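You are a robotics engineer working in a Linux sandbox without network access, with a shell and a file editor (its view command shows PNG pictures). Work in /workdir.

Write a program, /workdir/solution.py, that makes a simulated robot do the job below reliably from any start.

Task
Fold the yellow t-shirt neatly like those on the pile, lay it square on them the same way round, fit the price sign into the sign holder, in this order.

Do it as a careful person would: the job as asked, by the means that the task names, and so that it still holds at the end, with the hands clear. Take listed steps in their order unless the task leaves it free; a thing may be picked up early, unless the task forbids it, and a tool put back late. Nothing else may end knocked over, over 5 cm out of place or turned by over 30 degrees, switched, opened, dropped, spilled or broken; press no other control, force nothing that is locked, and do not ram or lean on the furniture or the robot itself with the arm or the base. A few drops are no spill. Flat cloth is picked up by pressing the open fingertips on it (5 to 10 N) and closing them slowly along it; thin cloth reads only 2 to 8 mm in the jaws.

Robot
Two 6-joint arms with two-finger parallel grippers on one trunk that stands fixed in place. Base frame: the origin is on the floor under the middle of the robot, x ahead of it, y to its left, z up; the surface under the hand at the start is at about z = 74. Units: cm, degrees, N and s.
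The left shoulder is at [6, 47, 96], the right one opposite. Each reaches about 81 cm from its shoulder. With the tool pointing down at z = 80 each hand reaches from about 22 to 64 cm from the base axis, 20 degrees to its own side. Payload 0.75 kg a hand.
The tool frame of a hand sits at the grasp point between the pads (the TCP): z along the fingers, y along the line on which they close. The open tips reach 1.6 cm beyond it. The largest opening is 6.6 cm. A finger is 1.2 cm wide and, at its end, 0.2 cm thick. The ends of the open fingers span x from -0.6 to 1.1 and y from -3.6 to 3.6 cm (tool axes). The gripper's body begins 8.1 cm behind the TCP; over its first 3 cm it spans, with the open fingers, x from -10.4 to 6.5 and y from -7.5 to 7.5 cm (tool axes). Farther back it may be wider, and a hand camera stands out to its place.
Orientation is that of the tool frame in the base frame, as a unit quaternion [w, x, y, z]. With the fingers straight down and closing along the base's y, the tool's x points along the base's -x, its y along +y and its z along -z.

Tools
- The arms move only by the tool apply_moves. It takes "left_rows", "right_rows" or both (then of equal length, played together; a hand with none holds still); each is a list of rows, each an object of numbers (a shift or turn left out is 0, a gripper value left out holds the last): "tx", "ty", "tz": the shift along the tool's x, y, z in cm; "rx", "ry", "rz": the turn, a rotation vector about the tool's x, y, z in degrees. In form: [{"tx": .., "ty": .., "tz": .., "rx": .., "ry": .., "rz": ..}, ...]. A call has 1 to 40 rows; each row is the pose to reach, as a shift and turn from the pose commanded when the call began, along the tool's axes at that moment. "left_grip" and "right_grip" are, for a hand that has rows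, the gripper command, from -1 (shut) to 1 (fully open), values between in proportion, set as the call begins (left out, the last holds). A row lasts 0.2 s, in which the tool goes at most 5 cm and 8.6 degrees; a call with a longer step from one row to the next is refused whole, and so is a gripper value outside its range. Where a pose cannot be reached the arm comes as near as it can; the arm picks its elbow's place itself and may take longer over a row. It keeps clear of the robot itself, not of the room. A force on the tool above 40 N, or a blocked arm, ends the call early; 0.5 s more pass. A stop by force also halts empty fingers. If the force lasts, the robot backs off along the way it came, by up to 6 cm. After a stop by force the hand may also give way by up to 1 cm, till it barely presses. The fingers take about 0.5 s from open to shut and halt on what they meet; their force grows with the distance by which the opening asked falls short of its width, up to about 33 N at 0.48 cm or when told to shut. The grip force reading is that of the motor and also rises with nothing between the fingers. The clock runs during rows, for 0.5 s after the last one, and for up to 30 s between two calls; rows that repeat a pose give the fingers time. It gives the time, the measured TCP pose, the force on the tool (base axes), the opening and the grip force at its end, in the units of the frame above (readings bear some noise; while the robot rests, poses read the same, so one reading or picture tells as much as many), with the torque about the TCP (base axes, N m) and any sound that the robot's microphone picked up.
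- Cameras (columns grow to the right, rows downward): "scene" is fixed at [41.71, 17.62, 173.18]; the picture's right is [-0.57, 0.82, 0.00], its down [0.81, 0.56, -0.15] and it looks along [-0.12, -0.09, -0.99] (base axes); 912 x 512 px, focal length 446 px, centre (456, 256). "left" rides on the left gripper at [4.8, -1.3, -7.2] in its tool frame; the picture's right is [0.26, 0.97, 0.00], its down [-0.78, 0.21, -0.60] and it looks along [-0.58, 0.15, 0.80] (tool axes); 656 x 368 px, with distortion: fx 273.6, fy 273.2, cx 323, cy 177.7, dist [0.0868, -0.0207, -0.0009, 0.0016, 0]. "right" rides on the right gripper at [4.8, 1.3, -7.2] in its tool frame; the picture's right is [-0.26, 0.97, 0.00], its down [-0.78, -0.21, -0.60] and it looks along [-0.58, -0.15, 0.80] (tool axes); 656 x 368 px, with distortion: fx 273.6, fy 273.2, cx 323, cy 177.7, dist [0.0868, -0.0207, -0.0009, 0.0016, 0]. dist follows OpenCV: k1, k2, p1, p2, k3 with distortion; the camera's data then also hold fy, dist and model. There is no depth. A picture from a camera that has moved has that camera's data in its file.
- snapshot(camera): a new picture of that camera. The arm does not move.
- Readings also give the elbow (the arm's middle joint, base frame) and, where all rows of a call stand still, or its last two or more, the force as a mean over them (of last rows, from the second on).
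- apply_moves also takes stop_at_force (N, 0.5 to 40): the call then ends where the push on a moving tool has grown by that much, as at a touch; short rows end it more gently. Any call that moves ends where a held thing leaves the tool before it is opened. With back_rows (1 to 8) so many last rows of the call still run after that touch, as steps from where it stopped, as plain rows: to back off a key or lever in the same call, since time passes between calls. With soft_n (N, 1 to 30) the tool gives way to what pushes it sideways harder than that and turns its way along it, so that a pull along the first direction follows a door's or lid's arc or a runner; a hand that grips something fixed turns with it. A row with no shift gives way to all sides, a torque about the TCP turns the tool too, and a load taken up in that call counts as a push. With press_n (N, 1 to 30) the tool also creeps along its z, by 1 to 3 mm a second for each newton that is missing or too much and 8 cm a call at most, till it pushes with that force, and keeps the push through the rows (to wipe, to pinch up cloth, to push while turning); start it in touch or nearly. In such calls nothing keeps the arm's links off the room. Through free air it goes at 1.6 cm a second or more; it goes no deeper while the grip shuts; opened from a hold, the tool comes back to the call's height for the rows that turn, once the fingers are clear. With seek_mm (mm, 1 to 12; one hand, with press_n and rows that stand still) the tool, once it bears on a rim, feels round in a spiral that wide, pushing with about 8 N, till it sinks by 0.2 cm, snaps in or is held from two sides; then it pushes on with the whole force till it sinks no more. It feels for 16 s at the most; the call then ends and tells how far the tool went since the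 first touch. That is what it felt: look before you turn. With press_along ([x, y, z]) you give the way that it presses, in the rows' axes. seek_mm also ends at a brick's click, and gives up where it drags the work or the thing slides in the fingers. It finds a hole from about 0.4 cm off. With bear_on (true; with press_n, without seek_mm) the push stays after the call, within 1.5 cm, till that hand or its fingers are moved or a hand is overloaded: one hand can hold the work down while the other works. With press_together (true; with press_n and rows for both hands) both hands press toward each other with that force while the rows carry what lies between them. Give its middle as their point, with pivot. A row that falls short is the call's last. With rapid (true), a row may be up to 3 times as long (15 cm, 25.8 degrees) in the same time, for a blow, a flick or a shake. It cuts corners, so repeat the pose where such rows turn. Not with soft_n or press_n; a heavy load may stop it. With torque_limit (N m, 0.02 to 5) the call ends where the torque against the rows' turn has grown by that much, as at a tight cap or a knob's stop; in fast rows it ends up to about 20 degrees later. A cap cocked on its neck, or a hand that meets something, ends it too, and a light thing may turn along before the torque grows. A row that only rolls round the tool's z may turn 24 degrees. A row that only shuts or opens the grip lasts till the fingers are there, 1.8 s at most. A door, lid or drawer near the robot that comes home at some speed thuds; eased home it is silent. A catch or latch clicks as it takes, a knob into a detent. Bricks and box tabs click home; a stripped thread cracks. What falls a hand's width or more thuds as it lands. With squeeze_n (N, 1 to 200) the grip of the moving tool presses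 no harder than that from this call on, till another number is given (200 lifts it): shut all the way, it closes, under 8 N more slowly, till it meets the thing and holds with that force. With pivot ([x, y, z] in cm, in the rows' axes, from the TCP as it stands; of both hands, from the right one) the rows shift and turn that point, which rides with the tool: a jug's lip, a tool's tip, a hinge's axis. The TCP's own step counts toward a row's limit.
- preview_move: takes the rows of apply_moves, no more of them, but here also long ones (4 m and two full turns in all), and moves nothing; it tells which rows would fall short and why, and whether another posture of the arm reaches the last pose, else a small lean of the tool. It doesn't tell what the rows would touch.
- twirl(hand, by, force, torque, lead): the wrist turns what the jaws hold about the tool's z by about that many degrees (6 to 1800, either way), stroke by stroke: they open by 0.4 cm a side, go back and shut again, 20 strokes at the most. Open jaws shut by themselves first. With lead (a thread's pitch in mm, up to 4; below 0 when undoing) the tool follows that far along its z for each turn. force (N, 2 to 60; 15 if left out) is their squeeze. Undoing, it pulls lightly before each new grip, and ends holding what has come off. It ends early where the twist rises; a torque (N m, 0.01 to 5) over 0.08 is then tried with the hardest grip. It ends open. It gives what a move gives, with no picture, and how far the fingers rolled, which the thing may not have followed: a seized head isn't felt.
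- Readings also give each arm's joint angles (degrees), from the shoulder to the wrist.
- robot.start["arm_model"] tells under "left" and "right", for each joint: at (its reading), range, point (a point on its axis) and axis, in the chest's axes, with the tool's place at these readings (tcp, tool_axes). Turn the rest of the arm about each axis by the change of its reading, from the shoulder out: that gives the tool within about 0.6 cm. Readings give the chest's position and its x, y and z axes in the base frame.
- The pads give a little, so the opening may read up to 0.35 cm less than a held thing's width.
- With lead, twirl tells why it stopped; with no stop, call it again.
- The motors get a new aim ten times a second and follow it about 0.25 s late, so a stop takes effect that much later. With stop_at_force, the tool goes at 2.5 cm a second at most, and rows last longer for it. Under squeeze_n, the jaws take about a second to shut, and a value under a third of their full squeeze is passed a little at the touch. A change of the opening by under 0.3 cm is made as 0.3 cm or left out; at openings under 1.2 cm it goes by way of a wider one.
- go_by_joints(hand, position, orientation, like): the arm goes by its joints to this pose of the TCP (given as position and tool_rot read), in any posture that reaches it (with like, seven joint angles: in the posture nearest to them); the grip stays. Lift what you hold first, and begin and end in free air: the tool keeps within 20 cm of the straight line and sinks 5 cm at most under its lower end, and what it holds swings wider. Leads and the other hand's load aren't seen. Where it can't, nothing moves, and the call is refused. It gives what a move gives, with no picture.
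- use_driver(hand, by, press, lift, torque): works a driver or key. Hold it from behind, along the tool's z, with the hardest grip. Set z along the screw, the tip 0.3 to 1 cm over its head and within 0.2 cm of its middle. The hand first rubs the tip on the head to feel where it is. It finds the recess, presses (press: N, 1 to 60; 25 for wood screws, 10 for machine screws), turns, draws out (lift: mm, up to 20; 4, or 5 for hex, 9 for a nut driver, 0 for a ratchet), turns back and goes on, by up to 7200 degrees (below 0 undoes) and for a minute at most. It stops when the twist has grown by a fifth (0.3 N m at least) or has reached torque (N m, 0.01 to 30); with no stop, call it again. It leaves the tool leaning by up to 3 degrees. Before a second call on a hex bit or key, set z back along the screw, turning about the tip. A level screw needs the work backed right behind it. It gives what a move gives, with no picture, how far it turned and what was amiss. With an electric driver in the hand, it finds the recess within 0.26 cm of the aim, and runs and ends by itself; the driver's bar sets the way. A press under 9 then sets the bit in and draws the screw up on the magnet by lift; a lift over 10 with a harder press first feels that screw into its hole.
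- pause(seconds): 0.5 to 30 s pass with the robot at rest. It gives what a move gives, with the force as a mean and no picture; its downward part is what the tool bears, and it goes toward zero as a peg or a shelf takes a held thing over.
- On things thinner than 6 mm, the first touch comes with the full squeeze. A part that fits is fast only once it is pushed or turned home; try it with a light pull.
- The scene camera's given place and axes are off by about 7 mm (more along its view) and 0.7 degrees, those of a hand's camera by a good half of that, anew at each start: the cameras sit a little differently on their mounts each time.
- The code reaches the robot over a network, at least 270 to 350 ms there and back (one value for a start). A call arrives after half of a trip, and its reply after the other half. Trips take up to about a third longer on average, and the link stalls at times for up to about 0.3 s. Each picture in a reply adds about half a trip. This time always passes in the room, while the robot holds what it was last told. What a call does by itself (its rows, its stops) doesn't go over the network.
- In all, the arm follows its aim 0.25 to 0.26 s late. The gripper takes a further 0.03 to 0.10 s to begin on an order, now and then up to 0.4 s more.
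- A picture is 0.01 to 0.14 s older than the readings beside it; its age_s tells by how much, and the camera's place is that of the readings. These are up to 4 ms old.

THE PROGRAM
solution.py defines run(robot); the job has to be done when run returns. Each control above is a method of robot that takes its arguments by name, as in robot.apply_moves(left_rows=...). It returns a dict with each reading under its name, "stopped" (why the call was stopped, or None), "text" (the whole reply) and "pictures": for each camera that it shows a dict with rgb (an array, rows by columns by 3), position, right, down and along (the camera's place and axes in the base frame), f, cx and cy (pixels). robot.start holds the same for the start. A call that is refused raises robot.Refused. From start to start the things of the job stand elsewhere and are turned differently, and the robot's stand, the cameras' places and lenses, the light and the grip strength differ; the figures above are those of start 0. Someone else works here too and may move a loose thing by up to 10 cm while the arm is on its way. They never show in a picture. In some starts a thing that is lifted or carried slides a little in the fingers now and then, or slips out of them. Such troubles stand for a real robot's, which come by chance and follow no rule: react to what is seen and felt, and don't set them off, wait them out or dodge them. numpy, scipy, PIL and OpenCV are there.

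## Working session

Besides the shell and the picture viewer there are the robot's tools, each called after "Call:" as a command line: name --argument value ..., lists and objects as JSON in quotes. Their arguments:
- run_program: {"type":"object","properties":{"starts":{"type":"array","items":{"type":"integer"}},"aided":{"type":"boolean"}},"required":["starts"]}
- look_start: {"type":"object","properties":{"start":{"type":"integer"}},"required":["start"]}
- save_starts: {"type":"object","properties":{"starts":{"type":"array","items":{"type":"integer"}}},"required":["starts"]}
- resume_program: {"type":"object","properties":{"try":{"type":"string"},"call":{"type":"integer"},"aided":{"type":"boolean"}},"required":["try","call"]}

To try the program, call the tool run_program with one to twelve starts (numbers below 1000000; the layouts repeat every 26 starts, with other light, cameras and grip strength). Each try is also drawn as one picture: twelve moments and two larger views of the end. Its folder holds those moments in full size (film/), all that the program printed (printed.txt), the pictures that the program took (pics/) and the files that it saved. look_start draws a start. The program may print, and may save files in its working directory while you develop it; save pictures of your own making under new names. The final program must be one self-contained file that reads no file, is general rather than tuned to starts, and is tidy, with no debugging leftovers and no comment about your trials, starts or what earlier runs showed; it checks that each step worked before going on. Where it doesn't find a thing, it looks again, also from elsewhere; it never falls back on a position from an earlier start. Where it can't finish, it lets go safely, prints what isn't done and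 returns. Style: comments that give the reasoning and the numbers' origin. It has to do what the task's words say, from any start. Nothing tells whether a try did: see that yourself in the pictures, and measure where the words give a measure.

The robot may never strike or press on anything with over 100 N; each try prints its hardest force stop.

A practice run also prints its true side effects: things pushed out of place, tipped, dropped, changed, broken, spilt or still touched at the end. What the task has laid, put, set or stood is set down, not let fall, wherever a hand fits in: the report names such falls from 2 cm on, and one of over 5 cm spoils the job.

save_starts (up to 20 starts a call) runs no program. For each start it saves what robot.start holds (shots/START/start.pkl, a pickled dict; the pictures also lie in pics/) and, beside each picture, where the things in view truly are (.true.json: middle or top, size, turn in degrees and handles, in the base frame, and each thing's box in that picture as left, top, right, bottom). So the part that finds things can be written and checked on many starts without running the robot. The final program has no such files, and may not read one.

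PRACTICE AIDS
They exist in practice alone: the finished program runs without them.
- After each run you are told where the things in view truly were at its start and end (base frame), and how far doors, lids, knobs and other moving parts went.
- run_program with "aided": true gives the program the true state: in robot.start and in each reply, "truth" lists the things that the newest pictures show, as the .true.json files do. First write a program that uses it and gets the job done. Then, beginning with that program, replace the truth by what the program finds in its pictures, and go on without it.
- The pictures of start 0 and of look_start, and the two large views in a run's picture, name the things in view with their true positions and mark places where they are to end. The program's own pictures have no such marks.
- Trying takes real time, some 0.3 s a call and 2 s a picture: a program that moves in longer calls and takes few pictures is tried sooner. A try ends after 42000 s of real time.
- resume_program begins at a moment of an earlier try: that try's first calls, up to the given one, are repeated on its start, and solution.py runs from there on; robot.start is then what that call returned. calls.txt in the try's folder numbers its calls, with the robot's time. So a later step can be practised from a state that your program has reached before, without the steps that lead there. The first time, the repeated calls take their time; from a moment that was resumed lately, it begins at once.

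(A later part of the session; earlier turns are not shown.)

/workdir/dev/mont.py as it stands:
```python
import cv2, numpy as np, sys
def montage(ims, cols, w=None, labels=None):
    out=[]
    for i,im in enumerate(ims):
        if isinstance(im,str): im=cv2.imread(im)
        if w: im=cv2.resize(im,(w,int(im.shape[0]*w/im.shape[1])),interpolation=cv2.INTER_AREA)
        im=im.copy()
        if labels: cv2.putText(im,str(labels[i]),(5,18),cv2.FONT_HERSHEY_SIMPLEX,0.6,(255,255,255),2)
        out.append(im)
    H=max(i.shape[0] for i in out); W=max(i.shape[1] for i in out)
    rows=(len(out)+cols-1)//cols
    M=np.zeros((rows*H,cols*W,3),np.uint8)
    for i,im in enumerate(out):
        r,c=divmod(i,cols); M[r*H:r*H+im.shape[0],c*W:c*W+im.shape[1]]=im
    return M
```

```bash
cd /workdir; cat src/p5.py
```

```text
# ---------------------------------------------------------------- the job

SIDES = {"left": 1, "right": -1}
HELD = 0.08                     # cloth in the jaws reads 0.2 cm or more, empty jaws 0.03 at most


class Grip(NamedTuple):
    """A pinch of cloth: where, the hand's heading, the jaws' opening, the way to more cloth,
    the least tilt of the hand, and what the jaws read at least when they have all the sheets."""
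    spot: np.ndarray
    heading: float
    jaws: float
    inward: np.ndarray
    tilt: float = 0.0
    thick: float = HELD


class Job:
    def __init__(self, robot):
        self.robot, self.arms = robot, Arms(robot)
        self.camera_error = ()
        self.room = self.home = self.last_view = None
        self.heap_moved = False

    # ------------------------------------------------------------ looking

    def picture(self, camera):
        return self.robot.snapshot(camera=camera)["pictures"][camera]

    def scene(self):
        return View(self.picture("scene"), *self.camera_error)

    def hand_view(self, hand):
        picture = self.picture(hand)
        (read, read_turn), (true, true_turn) = self.arms.reading(hand), self.arms.pose(hand)
        turn, lens = true_turn * read_turn.inv(), np.array(picture["position"]) - read
        return View(picture, true + turn.apply(lens) - read - lens, turn)

    def views(self, *spots):
        """The scene with the hands out of it; then, if more is asked for, each spot from a hand."""
        self.arms.park()
        self.last_view = self.scene()
        yield self.last_view
        for spot in spots:
            hand = min(HANDS, key=lambda hand: distance(hand, spot))
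            # The camera sees past the fingers best some 20 cm ahead of a hand held this high.
            out = way(bearing(hand, spot)) * max(distance(hand, spot) - 20, 24)
            self.arms.go(hand, radial(hand, at(SHOULDER[hand] + out, 112), 10), jaws=6.6, hold=2)
            view = self.hand_view(hand)
            self.arms.park()
            yield view

    def search(self, finder, *spots):
        return next((found for found in map(finder, self.views(*spots)) if found is not None), None)

    def find(self, what, finder, *spots):
        found = self.search(finder, *spots)
        if found is None:
            raise Trouble(f"the {what} is not to be seen")
        return found

    def disturbed(self):
        """Whether there now is cloth where the last look showed bare table: someone has moved it."""
        bare = ndimage.binary_erosion(Chart.of(self.last_view, "table", TABLE) > 0.5, iterations=3)
        view = self.scene()
        # The darkest sides of the arms may take on any hue.
        area = np.sum(bare & (Chart.of(view, "cloth", TABLE) > 0.5) & (Chart.of(view, "light", TABLE) > -0.5)) * Chart.STEP ** 2
        log('DISTURBED', area)  #DEV
        return area > 12

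    def calibrate(self):
        """Show the shut fingertips to the scene camera, to make arms and camera agree."""
        arms, picture = self.arms, self.picture("scene")
        empty, sightings = View(picture), []
        # Wrists bent down and up by turns, which tells the forearm's error from the waist's.
        for count, (z, dx, dy, least) in enumerate([(104, 8, 10, 30), (104, -4, 10, 30), (94, -4, 10, 85), (94, 8, 10, 85),
                                                    (98, 2, 14, 85), (108, 2, 7, 60)]):
            if count >= 4 and all(sum(seen[0] == hand for seen in sightings) >= 3 for hand in HANDS):
                break
            axis = empty.axes[2]
            middle = np.clip(empty.position + axis * (z - empty.position[2]) / axis[2], (36, -6, z), (46, 12, z))
            poses = {}
            for hand, side in SIDES.items():
                point = middle + vec(dx, dy * side, 0)
                # Seen from less than 60 degrees off its length, the gripper hides its fingertips.
                tilts = [tilt for tilt in range(least, 90, 5)
                         if aim(bearing(hand, point), tilt).apply(UP) @ unit(point - empty.position) < 0.5]
                poses[hand] = leaned(hand, point, aim(bearing(hand, point), min(tilts, default=90)))
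            arms.move({hand: [pose] for hand, pose in poses.items()}, dict.fromkeys(HANDS, 0), hold=2)
            view = self.scene()
            for hand in HANDS:
                point, turn = arms.reading(hand)
                tip = point + TIP * turn.apply(UP)
                offset = fingertip_offset(view, empty, tip, turn.apply(UP))
                if offset is not None:
                    sightings.append((hand, (point, turn), view.project(tip + offset)))
        self.camera_error, errors = fit_errors(picture, sightings)
        log('CAL', len(sightings), self.camera_error[0], self.camera_error[1].as_rotvec(degrees=True), *errors.values())  #DEV
        for hand in HANDS:
            arms.set_errors(hand, errors[hand])

    def survey(self):
        """Find the holder, the sign and the pile, and map the table."""
        ahead = [vec(x, y, 0) for x in (40, 60) for y in (-15, 15)]
        holder = self.find("sign holder", find_holder, *ahead)
        sign = self.find("sign", lambda view: find_sign(view, holder), holder(-10), holder(-10, -12), holder(10))
        self.home = self.find("pile", find_pile, *ahead[::-1])
        self.room = Room(self.last_view, holder, sign, self.home)
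        log('SURVEY', holder, sign, self.home, 'edge', self.room.edge)  #DEV

    def check_things(self):
        """Note where pile and sign are in the last view, in case someone has moved them."""
        room, view = self.room, self.last_view
        sign, pile = find_sign(view, room.holder), find_pile(view, room.pile)
        if sign:
            room.sign, room.sign_stands = sign
        if pile and not pile.near(room.pile, 1.5, 8):
            log('PILE MOVED', room.pile, pile)  #DEV
            self.home = Place(self.home.origin + pile.origin - room.pile.origin,
                              self.home.heading + pile.heading - room.pile.heading)
            room.pile = pile

    def hover(self, points):
        """Bring the hands over these points. False if things were moved since the last look."""
        self.arms.move({hand: [radial(hand, at(point, 93))] for hand, point in points.items()})
        return not self.disturbed()

    def look_again(self):
        next(self.views())
        self.check_things()

    # ------------------------------------------------------------ the pile

    def drag(self, hand, start, shift, turn, jaws):
        """Press the open fingertips on something and draw it along by friction, turning it."""
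        arms, heading = self.arms, bearing(hand, start + shift / 2)
        steps = [(start + shift * share, heading + turn * (share - 0.5)) for share in np.linspace(0, 1, 7)]
        tilt = next((tilt for tilt in range(10, 47, 3) if all(posture(hand, *touching(*step, tilt))[0] > 1 for step in steps)), 47)
        poses = [touching(*step, tilt) for step in steps]
        arms.touch_down({hand: poses[0]}, {hand: jaws})
        arms.press(hand, 8)
        off = arms.aimed[hand][0] - poses[0][0]
        arms.go(hand, *[(point + off, rotation) for point, rotation in poses[1:]], step=1, hold=1, **arms.pressing(hand, 8))
        arms.lift([hand], 8)

    def bring_pile(self):
        """Draw the pile to where both hands reach it."""
        room = self.room
        for count in range(6):
            cost, stroke = room.plan(self.home)
            log('PLAN', cost, stroke)  #DEV
            if stroke is None:
                return
            if self.hover({stroke.hand: stroke.start}):
                self.drag(stroke.hand, at(stroke.start, PILE_TOP), stroke.shift, stroke.pile.heading - room.pile.heading, 6.6)
                room.pile = self.find("pile", lambda view: find_pile(view, stroke.pile), stroke.pile.origin)
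                log('PILE want', stroke.pile, 'got', room.pile, room.lay_cost(room.pile.origin, room.pile.heading))  #DEV
                if room.lay_cost(room.pile.origin, room.pile.heading) < 2.5 + 1.5 * count and room.return_cost(self.home) < 10:
                    return
            else:
                self.look_again()
        raise Trouble("the pile does not come within reach")

    def return_pile(self):
        """Push the pile home by its lowest shirt; pressing on top would only shift the new one."""
        arms, room = self.arms, self.room
        if self.home.near(room.pile, *MAY_STAY):
            return
        rim = room.pile.to_base(Likeness.POINTS)
        stack = self.find("pile", lambda view: Likeness(view, room.pile) if view.sees(rim).mean() > 0.55 else None, room.pile.origin)
        for _ in range(8):
            stroke = None if self.home.near(room.pile, *MAY_STAY) else room.push_home(self.home)
            if stroke is None:
                break
            log('PUSH', stroke)  #DEV
            hand, along = stroke.hand, unit(stroke.shift)
            length = np.linalg.norm(stroke.shift) + 0.5      # the soft arm ends about that short
            points = [at(stroke.start + along * s, TABLE + 1.3) for s in (*np.linspace(-RUN_UP, length, 5), length - 2.5)]
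            poses = [touching(point, *level(hand, point, stroke.heading, 25)) for point in points]
            if self.hover({hand: points[0]}):
                arms.go(hand, leaned(hand, poses[0][0] + UP * 9, poses[0][1]), jaws=0)
                arms.go(hand, (poses[0][0] + UP * 7 - at(arms.lag(hand), 0), poses[0][1]))
                arms.go(hand, (arms.aimed[hand][0] - UP * 7, poses[0][1]), step=2)
                lag = arms.lag(hand)
                arms.go(hand, *[(point - lag, turn) for point, turn in poses], step=1)
                arms.lift([hand], 10)
            room.pile = self.find("pile", lambda view: stack.find(view, stroke.pile), stroke.pile.origin)
            log('PILE want', stroke.pile, 'got', room.pile, 'home', self.home)  #DEV
        if not self.home.near(room.pile, 4.5, 28):
            raise Trouble("the pile cannot be pushed home")

    # ------------------------------------------------------------ the shirt

    def find_shirt(self):
        """The points that the loose shirt covers, from a view that shows all of it."""
        def whole(view):
            cloth = loose_cloth(view, self.room.pile)
            return cloth if cloth is not None and whole_in_view(view, cloth) else None

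        self.look_again()
        part = loose_cloth(self.last_view, self.room.pile)
        if part is not None and whole_in_view(self.last_view, part):
            return part
        spots = [] if part is None else [part.mean(0)]
        return self.find("shirt", whole, *spots, vec(52, 35, 0), vec(42, 22, 0), vec(60, 20, 0))

    def slide_heap(self, middle, spots, goal):
        """Slide the heap by its top till the right sleeve's spot is at the goal, the other left of it."""
        arms = self.arms
        turn = Rot.from_euler("z", wrap(80 - heading_of(spots["left"] - spots["right"])), degrees=True)
        point, lean = radial("left", at(middle, TABLE + 2.6))
        arms.go("left", (point + UP * 6, lean), (point, lean), jaws=6.6, step=3)
        arms.set_jaws({"left": 0})
        end = leaned("left", at(goal + turn.apply(middle - spots["right"]), TABLE + 3.5), turn * aim(bearing("left", point)))
        for _ in range(3):                        # the loose folds give, which the robot reports as a loss
            if arms.go("left", end, step=3):
                break
        arms.set_jaws({"left": 4.3})
        arms.lift(["left"], 14)

    def tow(self, spot, goal):
        """Draw a sleeve's end over the table with the left hand."""
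        self.pinch({"left": Grip(spot, bearing("left", spot), 4, -way(bearing("left", spot)))})
        turn = self.arms.aimed["left"][1]
        self.carry({"left": [leaned("left", at(point, TABLE + 3.5), turn) for point in (spot, goal)]}, step=2)
        self.release(["left"], 3)

    def place_heap(self, pile):
        """Get the heap clear of a pile at that place, and both sleeves' ends within reach. Gives these."""
        for count in range(5):
            cloth = self.find_shirt()
            # As first found, the right cuff stands open, and its top seems to stick out farthest.
            room, (right, left) = self.room.with_things(pile=pile), sleeve_ends(cloth, 0 if self.heap_moved else -25)
            spots = {"right": right + 1.5 * unit(left - right), "left": left + 2.2 * unit(right - left)}
            spare, goal = min(room.pinch_room(hand, spot) for hand, spot in spots.items()), room.heap_place()
            miss = np.linalg.norm(spots["right"] - goal)
            log('HEAP', len(cloth) / 16, cloth.mean(0), *spots.values(), spare, room.to_pile(cloth).min(), goal)  #DEV
            spots = self.cheat(spots, cloth)  #DEV
            if (spare > -0.7 * count and room.to_pile(cloth).min() > -count) or miss < 2:
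                return spots
            if self.heap_moved and room.pinch_room("left", spots["right"]) > -2 and miss < 16:
                if self.hover({"left": spots["right"]}):
                    self.tow(spots["right"], goal)
            elif self.hover({"left": cloth.mean(0)}):
                self.slide_heap(cloth.mean(0), spots, goal)
                self.heap_moved = True
        raise Trouble("the shirt's sleeves do not come within reach")

    def pinch(self, grips, force=6):
        """Press the open fingertips on the cloth and shut them along it, hand after hand.
        Gives the headings that the hands came to have."""
        arms, headings = self.arms, {}
        for attempt in range(3):
            poses = {}
            for hand, grip in grips.items():
                spot = at(grip.spot, self.room.height(grip.spot) + 0.3)
                headings[hand], tilt = level(hand, spot, grip.heading, grip.tilt)
                poses[hand] = touching(spot, headings[hand], tilt)
            arms.touch_down(poses, {hand: grip.jaws for hand, grip in grips.items()})
            for hand in grips:
                arms.press(hand, force)
                arms.set_jaws({hand: 1.3}, **arms.pressing(hand, force))
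                # Only a plain call shuts the jaws with their full force.
                point, turn = arms.aimed[hand]
                arms.play({hand: [(point - 0.3 * UP, turn)]}, {hand: 0})
                self.grip_test(hand)  #DEV
            # After a miss the fingers try again farther in.
            grips = {hand: grip._replace(spot=grip.spot + 1.2 * grip.inward)
                     for hand, grip in grips.items() if arms.opening(hand) < (HELD if attempt else grip.thick)}
            if not grips:
                return headings
            arms.set_jaws({hand: grip.jaws for hand, grip in grips.items()})
        raise Trouble("the fingers get no hold of the cloth")

    def check_hold(self, hands=HANDS):
        if any(self.arms.opening(hand) < HELD for hand in hands):
            raise Trouble("the shirt slipped from the fingers")

    def carry(self, routes, **options):
        """Move the hands with the cloth in them."""
        self.arms.move(routes, **options)
        self.check_hold(routes)
        # The soft arms trail by up to 5 cm.
        if any(np.linalg.norm(self.arms.pose(hand)[0] - poses[-1][0]) > 7 for hand, poses in routes.items()):
            raise Trouble("the arms do not get through with the shirt")

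    def lead(self, stages, pose):
        """Carry cloth through stages, each a point for each hand's fingertips. What a hand misses
        at one stage is made up for at the next, so that both keep level with each other."""
        arms, extra = self.arms, dict.fromkeys(HANDS, 0)
        for stage in stages:
            self.carry({hand: [pose(hand, point + extra[hand])] for hand, point in stage.items()}, step=2.5)
            extra = {hand: np.clip(extra[hand] + point - arms.tip(hand), -3.5, 3.5) for hand, point in stage.items()}
            log('   miss', *[arms.tip(hand) - point for hand, point in stage.items()])  #DEV

    def release(self, hands, jaws):
        self.arms.set_jaws(dict.fromkeys(hands, jaws))
        self.arms.lift(hands, 9, step=3)

    def spread(self):
        """Hang the shirt by its sleeves' ends, shake it out and lay it down face up."""
        arms, room = self.arms, self.room
        for _ in range(4):
            spots = self.place_heap(room.pile)
            if self.hover(spots):
                break
        across = unit(spots["left"] - spots["right"])
        self.pinch({hand: Grip(spots[hand], heading_of(across), 4, -side * across) for hand, side in SIDES.items()})
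        # The heap's bulk lies on the shoulders, and would wrap round them if they were lifted
        # straight up. Drawn ahead, low and taut, they come out from under it. The right hand has
        # to clear the pile.
        line = Place(spots["left"], -12)
        span = np.linalg.norm(spots["left"] - spots["right"])
        if self.stress: self.carry({h: [carrying(h, at(spots[h], 96), 15)] for h in HANDS})  #DEV
        else: self.carry({"left": [carrying("left", line(ahead, 0, z), 15) for ahead, z in ((1, 79), (8, 82), (18, 88), (18, 96))],
                    "right": [carrying("right", line(ahead, -width, z), 15)
                              for ahead, width, z in ((1, span, 87), (8, span / 2 + 18, 89), (18, 42, 91), (18, 43, 96))]}, step=3)
        _, hem = room.flat_place()
        log('FLAT PLAN', hem)  #DEV
        middle = Place(hem(*SPREAD_FROM), hem.heading)

        def routes(*path, slack=0):
            points = {hand: [middle(ahead, SLEEVE * side - slack * (hand == "left"), z) for ahead, z in path] for hand, side in SIDES.items()}
            return {hand: [carrying(hand, at(point, max(point[2], room.height(point, 3) + 4)), 15) for point in points[hand]]
                    for hand in HANDS}

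        self.carry(routes((12, 117)))
        self.hang(middle, 'first')  #DEV
        for slack in self.slacks:
            # A shoulder that is rolled round the taut cloth comes off when that hangs slack.
            self.carry(routes((12, 121), slack=slack))
            arms.play(routes((15, 124), (17, 119), (13, 123), (8, 118), (7, 124), (12, 118), (17, 124), (15, 119), (12, 122), (12, 121), slack=slack), rapid=True)
            self.carry(routes((12, 117)), step=3)
            self.hang(middle, slack)  #DEV
        arms.play(routes(*[(ahead, 117) for ahead in (16, 18, 14, 9, 6, 10, 15, 18, 14, 10, 7, 5, 4, 3)]), rapid=True)
        self.carry(routes((0, 115)), hold=5)
        # The hem, 33 cm under the hands, lands first; then they go ahead as fast as they sink.
        self.carry(routes((-3, 109), (-1.5, 106.5), (5, 102.5), (26, 83), (29, 80)), step=3)
        self.release(HANDS, 4)
        return Place(hem(HALF), hem.heading)

    def double(self, line):
        """Lift the shirt by its side seams, at that line across it, and lay it down doubled."""
        arms, room = self.arms, self.room
        for _ in range(5):
            line = self.search(lambda view: find_flat(view, line), line(-10))
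            if line is None:
                raise Trouble("the shirt does not lie spread out")
            self.check_things()
            spots = {hand: line(0, SEAM * side) for hand, side in SIDES.items()}
            beyond = distance("right", spots["right"]) - 70
            if beyond > 2:
                shift = -line.left * (beyond + 1)
                if self.hover({"left": spots["right"]}):
                    self.tow(spots["right"], spots["right"] + shift)
                    line = Place(line.origin + shift, line.heading)
            elif self.hover(spots):
                break
        headings = self.pinch({hand: Grip(spots[hand], line.heading + 90, 3.5, -side * line.left) for hand, side in SIDES.items()})
        fold = Place(room.pile(*DOUBLED), room.pile.heading)
        log('DOUBLED PLAN', fold)  #DEV

        def pose(hand, point, place=fold):
            # The hands turn with the shirt, lest they curl its sides.
            return carrying(hand, point, 35, headings[hand] + place.heading - line.heading - bearing(hand, point))

        def stages(place, *path):
            # The left side comes down beside the pile.
            return [{hand: place(along, SEAM * side, PILE_TOP + z - 2.5 * (hand == "left")) for hand, side in SIDES.items()}
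                    for along, z in path]

        # Both halves must hang free, although a rising arm trails by 5 cm.
        self.carry({hand: [pose(hand, stage[hand], line) for stage in stages(line, (3, 11), (6, 34))] for hand in HANDS}, step=3.5)
        self.carry({hand: [pose(hand, point)] for hand, point in stages(fold, (TRAIL, 32))[0].items()}, step=3.5, hold=3)
        # The last stretch is level, and the open fingers stroke the fold flat as they leave it.
        self.lead(stages(fold, (TRAIL, 26), (TRAIL, 20), (TRAIL - 6, 16), (12, 9.5), (5.5, 4), (3, 2.3), (0.8, 1.8)), pose)
        self.scene()  #DEV
        arms.set_jaws(dict.fromkeys(HANDS, 2.5))
        arms.move({hand: [(point - 3.5 * fold.ahead + UP, turn)] for hand, (point, turn) in arms.aimed.items()}, step=1.5)
        arms.lift(HANDS, 9, step=3)
        return fold

    def lay(self, fold):
        """Hang the doubled shirt from its right crease and lay it on the pile in a Z."""
        pile = self.room.pile
        for _ in range(4):
            fold = self.search(lambda view: find_doubled(view, fold), fold(11))
            if fold is None:
                raise Trouble("the shirt does not lie neatly doubled")
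            # The left hand's fingers would slide off the pile's end.
            near = max(NEAR_PINCH, -9.2 - pile.to_own(fold.origin)[0])
            spots = {"right": fold(FAR_PINCH, -CREASE), "left": fold(near, -CREASE)}
            if self.hover(spots):
                break
        # The jaws close across the crease, which forms it. Fingers that both rest on the top sheets
        # leave the hem behind; so the right hand is turned till one rests beyond the shoulder.
        headings = self.pinch({"right": Grip(spots["right"], fold.heading + 38, 6, -fold.ahead, 35, 0.37),
                               "left": Grip(spots["left"], fold.heading - 15, 4, fold.ahead, 45)})
        along = {hand: fold.to_own(self.arms.tip(hand))[0] for hand in HANDS}
        log('HELD AT', *[fold.to_own(self.arms.tip(hand)) for hand in HANDS])  #DEV

        def pose(hand, point):
            # A hand that twisted would pleat the cloth.
            return carrying(hand, point, 35 if hand == "right" else 50, headings[hand] - bearing(hand, point))

        def stages(*path):
            # The fold's end hangs lower than the collar's, which the left hand makes up for.
            return [{hand: pile(along[hand] - 11.4, left, PILE_TOP + z + (hand == "left") * min(z / 6, 2.7)) for hand in HANDS}
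                    for left, z in path]

        self.carry({hand: [pose(hand, at(self.arms.pose(hand)[0], PILE_TOP + 13))] for hand in HANDS}, step=2.5, hold=1)
        self.carry({hand: [pose(hand, stage[hand]) for stage in stages((-1, 25), (-6.3, 40))] for hand in HANDS}, step=3.5, hold=2)
        # The left sleeve and flap go down leftward, the front back over them, the right flap under it.
        self.lead(stages((-6.3, 36), (-6.3, 31), (-3.2, 26.5), (1, 22.2), (5.5, 17.7), (9.4, 12.7), (9.4, 12.7),
                         (3, 9), (-3.5, 4.6), (-5.7, 2.8), (-5.7, 2.8)), pose)
        self.release(HANDS, 2.5)
```

```bash
cd /workdir; cat src/p6.py src/dev.py dev/e25.py
```

```text
    # ------------------------------------------------------------ the sign

    def sign_grip(self, place):
        """The tool's turn for a sign at that place: in its plane, tipped just enough for the holder."""
        holder = self.room.holder
        tilt = next((tilt for tilt in range(0, 45, 5) if posture("right", holder(0, 0, 85), aim(holder.heading, tilt))[0] > 1), 45)
        return aim(place.heading, tilt)

    def close_view(self, place):
        """The right hand's view of a place, from where its open fingers frame it."""
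        turn = self.sign_grip(place)
        point, turn = leaned("right", at(place.origin, 84.5) + 2 * unit(at(turn.apply([1, 0, 0]), 0)), turn, 0.5)
        if np.linalg.norm(self.arms.pose("right")[0] - point) > 25:
            self.arms.go("right", leaned("right", at(point, 95), turn))
        self.arms.go("right", leaned("right", point + UP * 3, turn), jaws=6.6)
        self.arms.settle("right", (point, turn), tries=1, step=2, hold=1)
        return self.hand_view("right")

    def straddle(self, place, top):
        """Bring the open fingers down on both sides of an upright sign, 2.2 cm below its top."""
        arms, turn = self.arms, self.sign_grip(place)
        arms.settle("right", (place(0, 0, top + 2.5), turn), tries=1, step=2, jaws=4.5)
        arms.go("right", (arms.aimed["right"][0] - UP * 3.1, turn), step=1.5)
        for _ in range(2):
            arms.go("right", (arms.aimed["right"][0] + 0.8 * (place(0, 0, top - 0.6) - arms.pose("right")[0]), turn), hold=1)

    def holds_sign(self, width=SIGN_THICK):
        return abs(self.arms.opening("right") - width) < 0.45

    def find_sign_again(self):
        room = self.room
        room.sign, room.sign_stands = self.find("sign", lambda view: find_sign(view, room.holder),
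                                                room.sign.origin, room.holder(-10), room.holder(10))
        log('SIGN', room.sign, room.sign_stands)  #DEV

    def pick_sign(self):
        """Take the sign by its top. Gives its place, and its foot and turn in the tool's frame."""
        arms, room = self.arms, self.room
        for _ in range(7):
            view = self.close_view(room.sign)
            sign = fit_closely(view, SIGN_LOOK if room.sign_stands else FALLEN_SIGN_LOOK, room.sign)
            if sign and room.sign_stands:
                self.straddle(sign, TABLE + SIGN_HIGH)
                arms.set_jaws({"right": 0})
                if self.holds_sign():
                    point, turn = arms.pose("right")
                    upright = aim(heading_of(turn.apply([0, 1, 0])) - 90)
                    foot = sign(0, 0, TABLE) - point
                    foot -= upright.apply([0, 1, 0]) * (foot @ upright.apply([0, 1, 0]))     # the jaws centre it
                    # Just clear of the holder, so that it can't fall far.
                    arms.go("right", (arms.aimed["right"][0] + UP * 4.5, turn), step=2.5)
                    if self.holds_sign():
                        return sign, turn.inv().apply(foot), turn.inv() * upright
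                self.release(["right"], 6.6)
            elif sign:
                self.stand_sign_up(top_edge(view, sign))
            self.find_sign_again()
        raise Trouble("the sign cannot be picked up")

    def stand_sign_up(self, lying):
        """Take the fallen sign across its width, and stand it aside with the hand tipped the other
        way. Where the arm has no room for that, the sign is only laid there."""
        arms, room = self.arms, self.room
        goal, options = room.sign_aside(), []
        for tilt, roll in combinations(range(-30, 51, 5), (0, 180)):
            point, turn = touching(lying(1, 0, TABLE + 0.1), lying.heading + 180, tilt)
            pick = (point + UP * max(TABLE + 0.1 - point[2] + TIP * np.cos(np.radians(tilt)), 0), turn * Rot.from_euler("z", roll, degrees=True))
            foot, ease = lying(-SIGN_HIGH / 2, 0, TABLE + SIGN_THICK / 2) - pick[0], room.ease(pick)
            for upright, yaw in combinations((0, 1), range(0, 360, 20)) if ease > 0 else ():
                change = Rot.from_euler("z", yaw, degrees=True) * Rot.from_rotvec(-90 * upright * lying.left, degrees=True)
                put = (goal(0, 0, TABLE + SIGN_THICK / 2 * (1 - upright)) - change.apply(foot), change * pick[1])
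                spare = min(ease, room.ease(put))
                options.append((min(spare, 1.5) + 3 * (upright and spare > 0) - change.magnitude() / 5, len(options), pick, put))
        if not options:
            raise Trouble("the fallen sign lies out of reach")
        score, _, pick, put = max(options)
        log('STAND UP', score, pick[0], pick[1].apply(UP), put[0], put[1].apply(UP))  #DEV
        arms.touch_down({"right": pick}, {"right": 6.6})
        arms.set_jaws({"right": 0})
        if self.holds_sign(SIGN_WIDE):
            arms.go("right", *[leaned("right", at(point, 84), turn, 0.5) for point, turn in (pick, put)], step=3)
            self.set_down(put)
            room.sign = goal
        else:
            self.release(["right"], 6.6)

    def set_down(self, pose):
        """Lower the sign till it rests on the table, with the hand in this pose, and let go."""
        arms = self.arms
        arms.settle("right", (pose[0] + UP * 0.8, pose[1]), tries=1, step=1.5)
        arms.play({"right": [arms.aimed["right"]] * 5}, **arms.pressing("right", 3))
        self.release(["right"], 6.6)

    @staticmethod
    def sign_pose(place, z, grip, lean=Rot.identity()):
        """The tool's pose that puts the held sign's foot at that place and height."""
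        foot, upright = grip
        turn = lean * aim(place.heading) * upright.inv()
        return at(place.origin, z) - turn.apply(foot), turn

    def stand_sign(self, place, grip):
        """Stand the held sign on the table, and see that it stays."""
        self.arms.go("right", self.sign_pose(place, HOLDER_TOP + 2, grip), step=3)
        if self.holds_sign():
            self.set_down(self.sign_pose(place, TABLE, grip))
        self.room.sign = place
        self.find_sign_again()

    def insert_sign(self, slot, grip):
        """Lead the sign into the slot by one corner, which finds it from half a slot's width off.
        True if it has sunk to the slot's floor."""
        arms = self.arms

        def pose(ahead, left, z, lean):
            lean = Rot.from_rotvec(-lean * (10 * slot.left + 7 * slot.ahead), degrees=True)
            return self.sign_pose(Place(slot(ahead, left), slot.heading), z, grip, lean)

        arms.settle("right", pose(0.5, -0.6, HOLDER_TOP + 1.3, 1), tries=2, step=3)
        if not self.holds_sign():
            return False
        arms.play({"right": [arms.aimed["right"]] * 8}, **arms.pressing("right", 4))
        for ahead, left, lean in ((0.5, 0.7, 1), (-0.3, 0.4, 1), (0, 0, 0)):
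            point, turn = pose(ahead, left, 0, lean)
            arms.go("right", (at(point, arms.aimed["right"][0][2]), turn), step=0.2, hold=4, **arms.pressing("right", 4))
        arms.play({"right": [arms.aimed["right"]] * 5}, **arms.pressing("right", 8))
        point, turn = arms.pose("right")
        log('FOOT', point + turn.apply(grip[0]))  #DEV
        seated = self.holds_sign() and (point + turn.apply(grip[0]))[2] < (SLOT_FLOOR + HOLDER_TOP) / 2
        # The soft arm has been bent against the slot's side, and would spring back on letting go.
        arms.play({"right": [arms.aimed["right"]] * 8}, soft_n=1)
        return seated

    def sign_is_upright(self, slot):
        """Look at the sign in its holder, and right it if it leans in the slot's play.
        False if it isn't there."""
        for _ in range(3):
            view = self.close_view(slot)
            slot, top = fit_closely(view, HOLDER_LOOK, slot) or slot, fit_closely(view, SEATED_SIGN_LOOK, slot)
            log('SEATED', top and slot.to_own(top.origin))  #DEV
            if top is None:
                return False
            if abs(slot.to_own(top.origin)[1]) < 0.48:
                return True
            self.straddle(slot, SLOT_FLOOR + SIGN_HIGH)
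            self.arms.set_jaws({"right": SIGN_THICK + 0.2})
            self.release(["right"], 6.6)
        raise Trouble("the sign leans in its holder")

    def fit_sign(self):
        arms, room = self.arms, self.room
        # After a miss the aim is varied by what the look at the holder may be off.
        for ahead, left in ((0, 0), (0, 0), (0.5, 0.3), (-0.5, -0.3), (0.5, -0.4), (-0.5, 0.4)):
            slot = fit_closely(self.close_view(room.holder), HOLDER_LOOK, room.holder) or room.holder
            sign, *grip = self.pick_sign()
            if self.insert_sign(Place(slot(ahead, left), slot.heading), grip):
                self.release(["right"], 6.6)
                if self.sign_is_upright(slot):
                    return
                self.find_sign_again()
            else:
                arms.lift(["right"], 4, step=2)
                self.stand_sign(sign, grip)
        raise Trouble("the sign does not go into the slot")

import time, pickle, sys
_F=open('log.txt','w'); _T0=time.time(); _N=[0]
def log(*a): print(*[np.round(x,2) if isinstance(x,(np.ndarray,float)) else x for x in a],file=_F,flush=True)
Place.__repr__=lambda s:'(%.1f %.1f h%.1f)'%(s.origin[0],s.origin[1],s.heading)
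def _note(s,hands):
    L=s.reply; f=sys._getframe(1)
    while isinstance(f.f_locals.get('self'),Arms) and f.f_code.co_name not in('park',): f=f.f_back
    extra=[l[:150] for l in L['text'].split('\n') if l and not l.startswith(('clock','left_','right_','chest','stops so far')) and 'joints allow' not in l]
    log(f"[{_N[0]} {f.f_code.co_name} t={L['clock']} w={time.time()-_T0:.0f}]",' | '.join(f"{h[0]} {np.round(L[h+'_position'],1)} e{np.round(s.lag(h),1)} F{np.round(L[h+'_ft_force']).astype(int)} o{L[h+'_opening']} g{L[h+'_grip_force']} q{np.round(L[h+'_joint angles'][3:]).astype(int)}" for h in hands),extra or '')
Arms.note=_note
def balls(q): return np.array([(0,0,.8,q[0]),(0,0,-2,q[1]),(0,0,-5,q[2])]+[(0,y,-q[3],q[4]) for y in np.linspace(-q[5],q[5],5)]+[(-q[6],y,-q[7],q[8]) for y in(-1,1)]+[(-5,0,-11,q[9]),(q[10],0,-q[11],q[12])]+[(0,0,-z,q[13]) for z in(13,16,19,22)])
BS=[balls([.8,1.5,2.2,9.5,2,5.5,8.2,8.5,2.5,2,4.5,9,2,3.]),balls([0.8,1.2,2.1,8.4,1.5,5.1,8.4,11.,1.2,1.9,4.2,9.,1.7,4.9])]
def gap(a,b):
    return min((np.linalg.norm((a[0]+a[1].apply(B[:,:3]))[:,None]-(b[0]+b[1].apply(B[:,:3])),axis=-1)-B[:,3][:,None]-B[:,3]).min() for B in BS)
_play=Arms.play
def play(self,rows,*a,**k):
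    for h,p in rows.items():
        m=min(posture(h,*q)[0] for q in p)
        if m<0: log('   REACH',_N[0]+1,h,round(m,1))
    n=len(next(iter(rows.values()))); g=[gap(*[rows[h][i] if h in rows else self.aimed[h] for h in HANDS]) for i in range(0,n,2)]
    if min(g)<1: log('   GAP',_N[0]+1,round(min(g),1),int(np.argmin(g))*2,n)
    return _play(self,rows,*a,**k)
Arms.play=play
TRUTH={}
class Spy:
    def __init__(s,r): s.r=r; s.start=r.start; s.Refused=r.Refused; s.keep(r.start); s.saved=[]; s.last=r.start
    def keep(s,res):
        T={}
        for t in res.get('truth') or []: T.setdefault(t['name'],[]).append(t)
        TRUTH.update(T); return T
    def __getattr__(s,k):
        def f(**a):
            res=getattr(s.r,k)(**a); _N[0]+=1
            if 'left_position' in res: s.last=res
            if k=='snapshot':
                T=s.keep(res); s.saved.append({'n':_N[0],'camera':a['camera'],'truth':T,**{q:v for q,v in s.last.items() if q not in('pictures','truth','text')}}); pickle.dump(s.saved,open('snaps.pkl','wb'))
                log('  snap',_N[0],a['camera'],*([('own',t['own_corners'],t['neck'],t['top_z']) for t in T.get('yellow t-shirt',[])] if a['camera']=='scene' else [(t['centre'],t['yaw'],t['tilt']) for t in T.get('price sign',[])]),*[(t['centre'][:2],t['yaw']+90) for t in T.get('folded yellow t-shirt',[])])
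            return res
        return f
def run(robot):
    try: main(Spy(robot))
    except Exception as e:
        import traceback; log(traceback.format_exc()); print('EXC',repr(e)[:200])
def cheat(self,spots,cloth):
    t=TRUTH.get('yellow t-shirt')
    if t:
        o=np.array(t[0]['own_corners'])*vec(1,1,0); log('TIPS %.1f %.1f'%(np.linalg.norm(spots['right']-o[2]),np.linalg.norm(spots['left']-o[3])))
    return spots
Job.cheat=cheat
def rel(P):
    t=TRUTH.get('yellow t-shirt')
    if not t: return
    t=t[0]; c=P.to_own(np.array(t['corners']))[:,:2]; c=c[np.argsort(np.arctan2(c[:,1],c[:,0]))]
    log('   REL',P.to_own(np.array(t['own_corners']+[t['neck']]))[:,:2].ravel().round(1).tolist(),c.ravel().round(1).tolist(),t['top_z'])
def state(j,tag,P=None):
    v=next(j.views()); log('STATE',tag,TRUTH.get('yellow t-shirt',[0])[0])
    if P: rel(P)
    return v

import random
def hang(self,middle,tag):
    a=self.arms; a.play({h:[a.aimed[h]]*3 for h in HANDS}); self.scene(); t=TRUTH['yellow t-shirt'][0]
    c=(a.tip('left')+a.tip('right'))/2; P=Place(c,middle.heading); q=P.to_own(np.array(t['own_corners']+[t['neck']]))-UP*c[2]
    log('HANG',tag,'lag %.1f'%((a.lag('left')-a.lag('right'))@middle.left),' '.join('%d,%d,%d'%tuple(np.round(x)) for x in q))
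Job.hang=hang
def grip_test(self,h):
    a=self.arms; st=lambda:(a.opening(h),a.reply[h+'_grip_force'])
    R=[1,2,3,4,5,6]; self.rnd.shuffle(R); out=[st()]
    for r in R[:4]:
        if st()[1]>15 or st()[0]<HELD: break
        if r==1: a.set_jaws({h:st()[0]+.32}); out.append(st()); a.set_jaws({h:0})
        if r==2: a.set_jaws({h:1.3}); out.append(st()); a.set_jaws({h:0})
        if r==3: a.set_jaws({h:.1})
        if r==4: a.play({h:[a.aimed[h]]*6},{h:0},rapid=True)
        if r==5: a.set_jaws({h:st()[0]+.32}); out.append(st()); a.set_jaws({h:0},squeeze_n=30); out.append(st()); a.set_jaws({h:0},squeeze_n=200)
        if r==6: a.set_jaws({h:st()[0]+.1}); out.append(st()); a.set_jaws({h:0})
        out.append(('R%d'%r,)+st())
    log('GRIP',h,out)
Job.grip_test=grip_test
def main(robot):
    j=Job(robot); j.arms.park(); j.calibrate(); j.survey(); room=j.room
    k=int(abs(j.home.heading)*100); j.rnd=random.Random(k); j.stress=k%3>0; j.slacks=(10,18) if k%2 else (18,26); log('MODE',j.stress,j.slacks)
    cost,stroke=room.plan(j.home)
    if room.with_things(sign=room.sign_aside()).plan(j.home)[0]<cost-4:
        j.stand_sign(room.sign_aside(),j.pick_sign()[1:]); cost,stroke=room.plan(j.home)
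    if stroke: j.place_heap(stroke.pile)
    j.bring_pile()
    try:
        hem=j.spread(); fold=j.double(hem); j.lay(fold)
        v=state(j,'laid',room.pile)
    except Trouble as e:
        log('TROUBLE',e); print(e); j.arms.set_jaws(dict.fromkeys(HANDS,4)); j.arms.park()
    try: j.return_pile(); state(j,'home',room.pile)
    except Trouble as e:
        log('TROUBLE',e); print(e)
    j.find_sign_again()
    j.fit_sign(); state(j,'end')
```

```bash
cd /workdir; cat dev/pk.py; python3 dev/pk.py 034 "75 57 60 69 72 63 77 70 65 73" "^STATE laid" 10 5; cp view/a.jpg view/p034.jpg; python3 dev/pk.py 034 "75 57 60 69 72 63 77 70 65 73" "^DOUBLED \(" 10 5; cp view/a.jpg view/d034.jpg
```

```text
"""pk.py run "starts" [pattern] [scale]: bare pile and packet in the pile's frame, calibrated camera"""
import sys,glob,re,json,numpy as np,cv2; sys.path.insert(0,'/workdir/dev')
from mont import montage
src=''.join(open(f'/workdir/src/p{i}.py').read() for i in(1,2,3)); log=lambda *a:None; exec(src)
def load(f):
    p=json.load(open(f[:-4]+'.json')); p['rgb']=cv2.imread(f)[...,::-1].copy(); return p
def nums(s): return [float(x) for x in re.findall(r'-?\d+\.?\d*(?:e[-+]?\d+)?',s)]
def shots(d):
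    fs=sorted(glob.glob(d+'/pics/*_scene.png')); lines=open(d+'/log.txt').read().split('\n')
    cnt=np.cumsum([bool(re.match(r'  snap \d+ scene',l)) for l in lines]); off=len(fs)-1-cnt[-1]
    c=nums(next(l for l in lines if l.startswith('CAL'))); err=(np.array(c[1:4]),Rot.from_rotvec(c[4:7],degrees=True))
    def get(pat,k=0,dd=0):
        hits=[i for i,l in enumerate(lines) if re.search(pat,l)]
        if not hits or k>=len(hits): return None
        p=load(fs[cnt[hits[k]]+off+dd]); v=View(p,*err); v.rgb=p['rgb']; return v
    return lines,get
def rect(v,P,z,s,R=(16,16)):
    g=np.stack(np.meshgrid(np.arange(R[0],-R[0],-1/s),np.arange(R[1],-R[1],-1/s),z,indexing='ij'),-1)[:,:,0]
    uv=v.project(P.to_base(g)).astype(np.float32); im=cv2.remap(v.rgb,uv[...,0],uv[...,1],cv2.INTER_CUBIC)[...,::-1].copy()
    for m,c in((0,(255,255,255)),(2.5,(0,0,255))):
        cv2.rectangle(im,(int((R[1]-9.45-m)*s),int((R[0]-11.45-m)*s)),(int((R[1]+9.45+m)*s),int((R[0]+11.45+m)*s)),c,1)
    return im
def pile_of(lines):
    l=next(l for l in lines if l.startswith('DOUBLED PLAN')); x,y,h=nums(l); F=Place(vec(x,y,0),h); return Place(F(-DOUBLED[0],-DOUBLED[1]),h)
if __name__=='__main__':
    run=sys.argv[1]; pat=sys.argv[3] if len(sys.argv)>3 else '^STATE laid'; s=float(sys.argv[4]) if len(sys.argv)>4 else 11; L=[]
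    for n in sys.argv[2].split():
        lines,get=shots(f'/workdir/runs/{run}_start{n}')
        try: P=pile_of(lines)
        except StopIteration: continue
        for p in pat.split(';'):
            v=get(p)
            if v: L.append((rect(v,P,77.5 if 'FLAT' in p else 79.8,s,(16,23 if 'DOUBLED' in p else 16)),n))
    cv2.imwrite('/workdir/view/a.jpg',montage([a for a,_ in L],int(sys.argv[5]) if len(sys.argv)>5 else 6,None,[b for _,b in L]))
```

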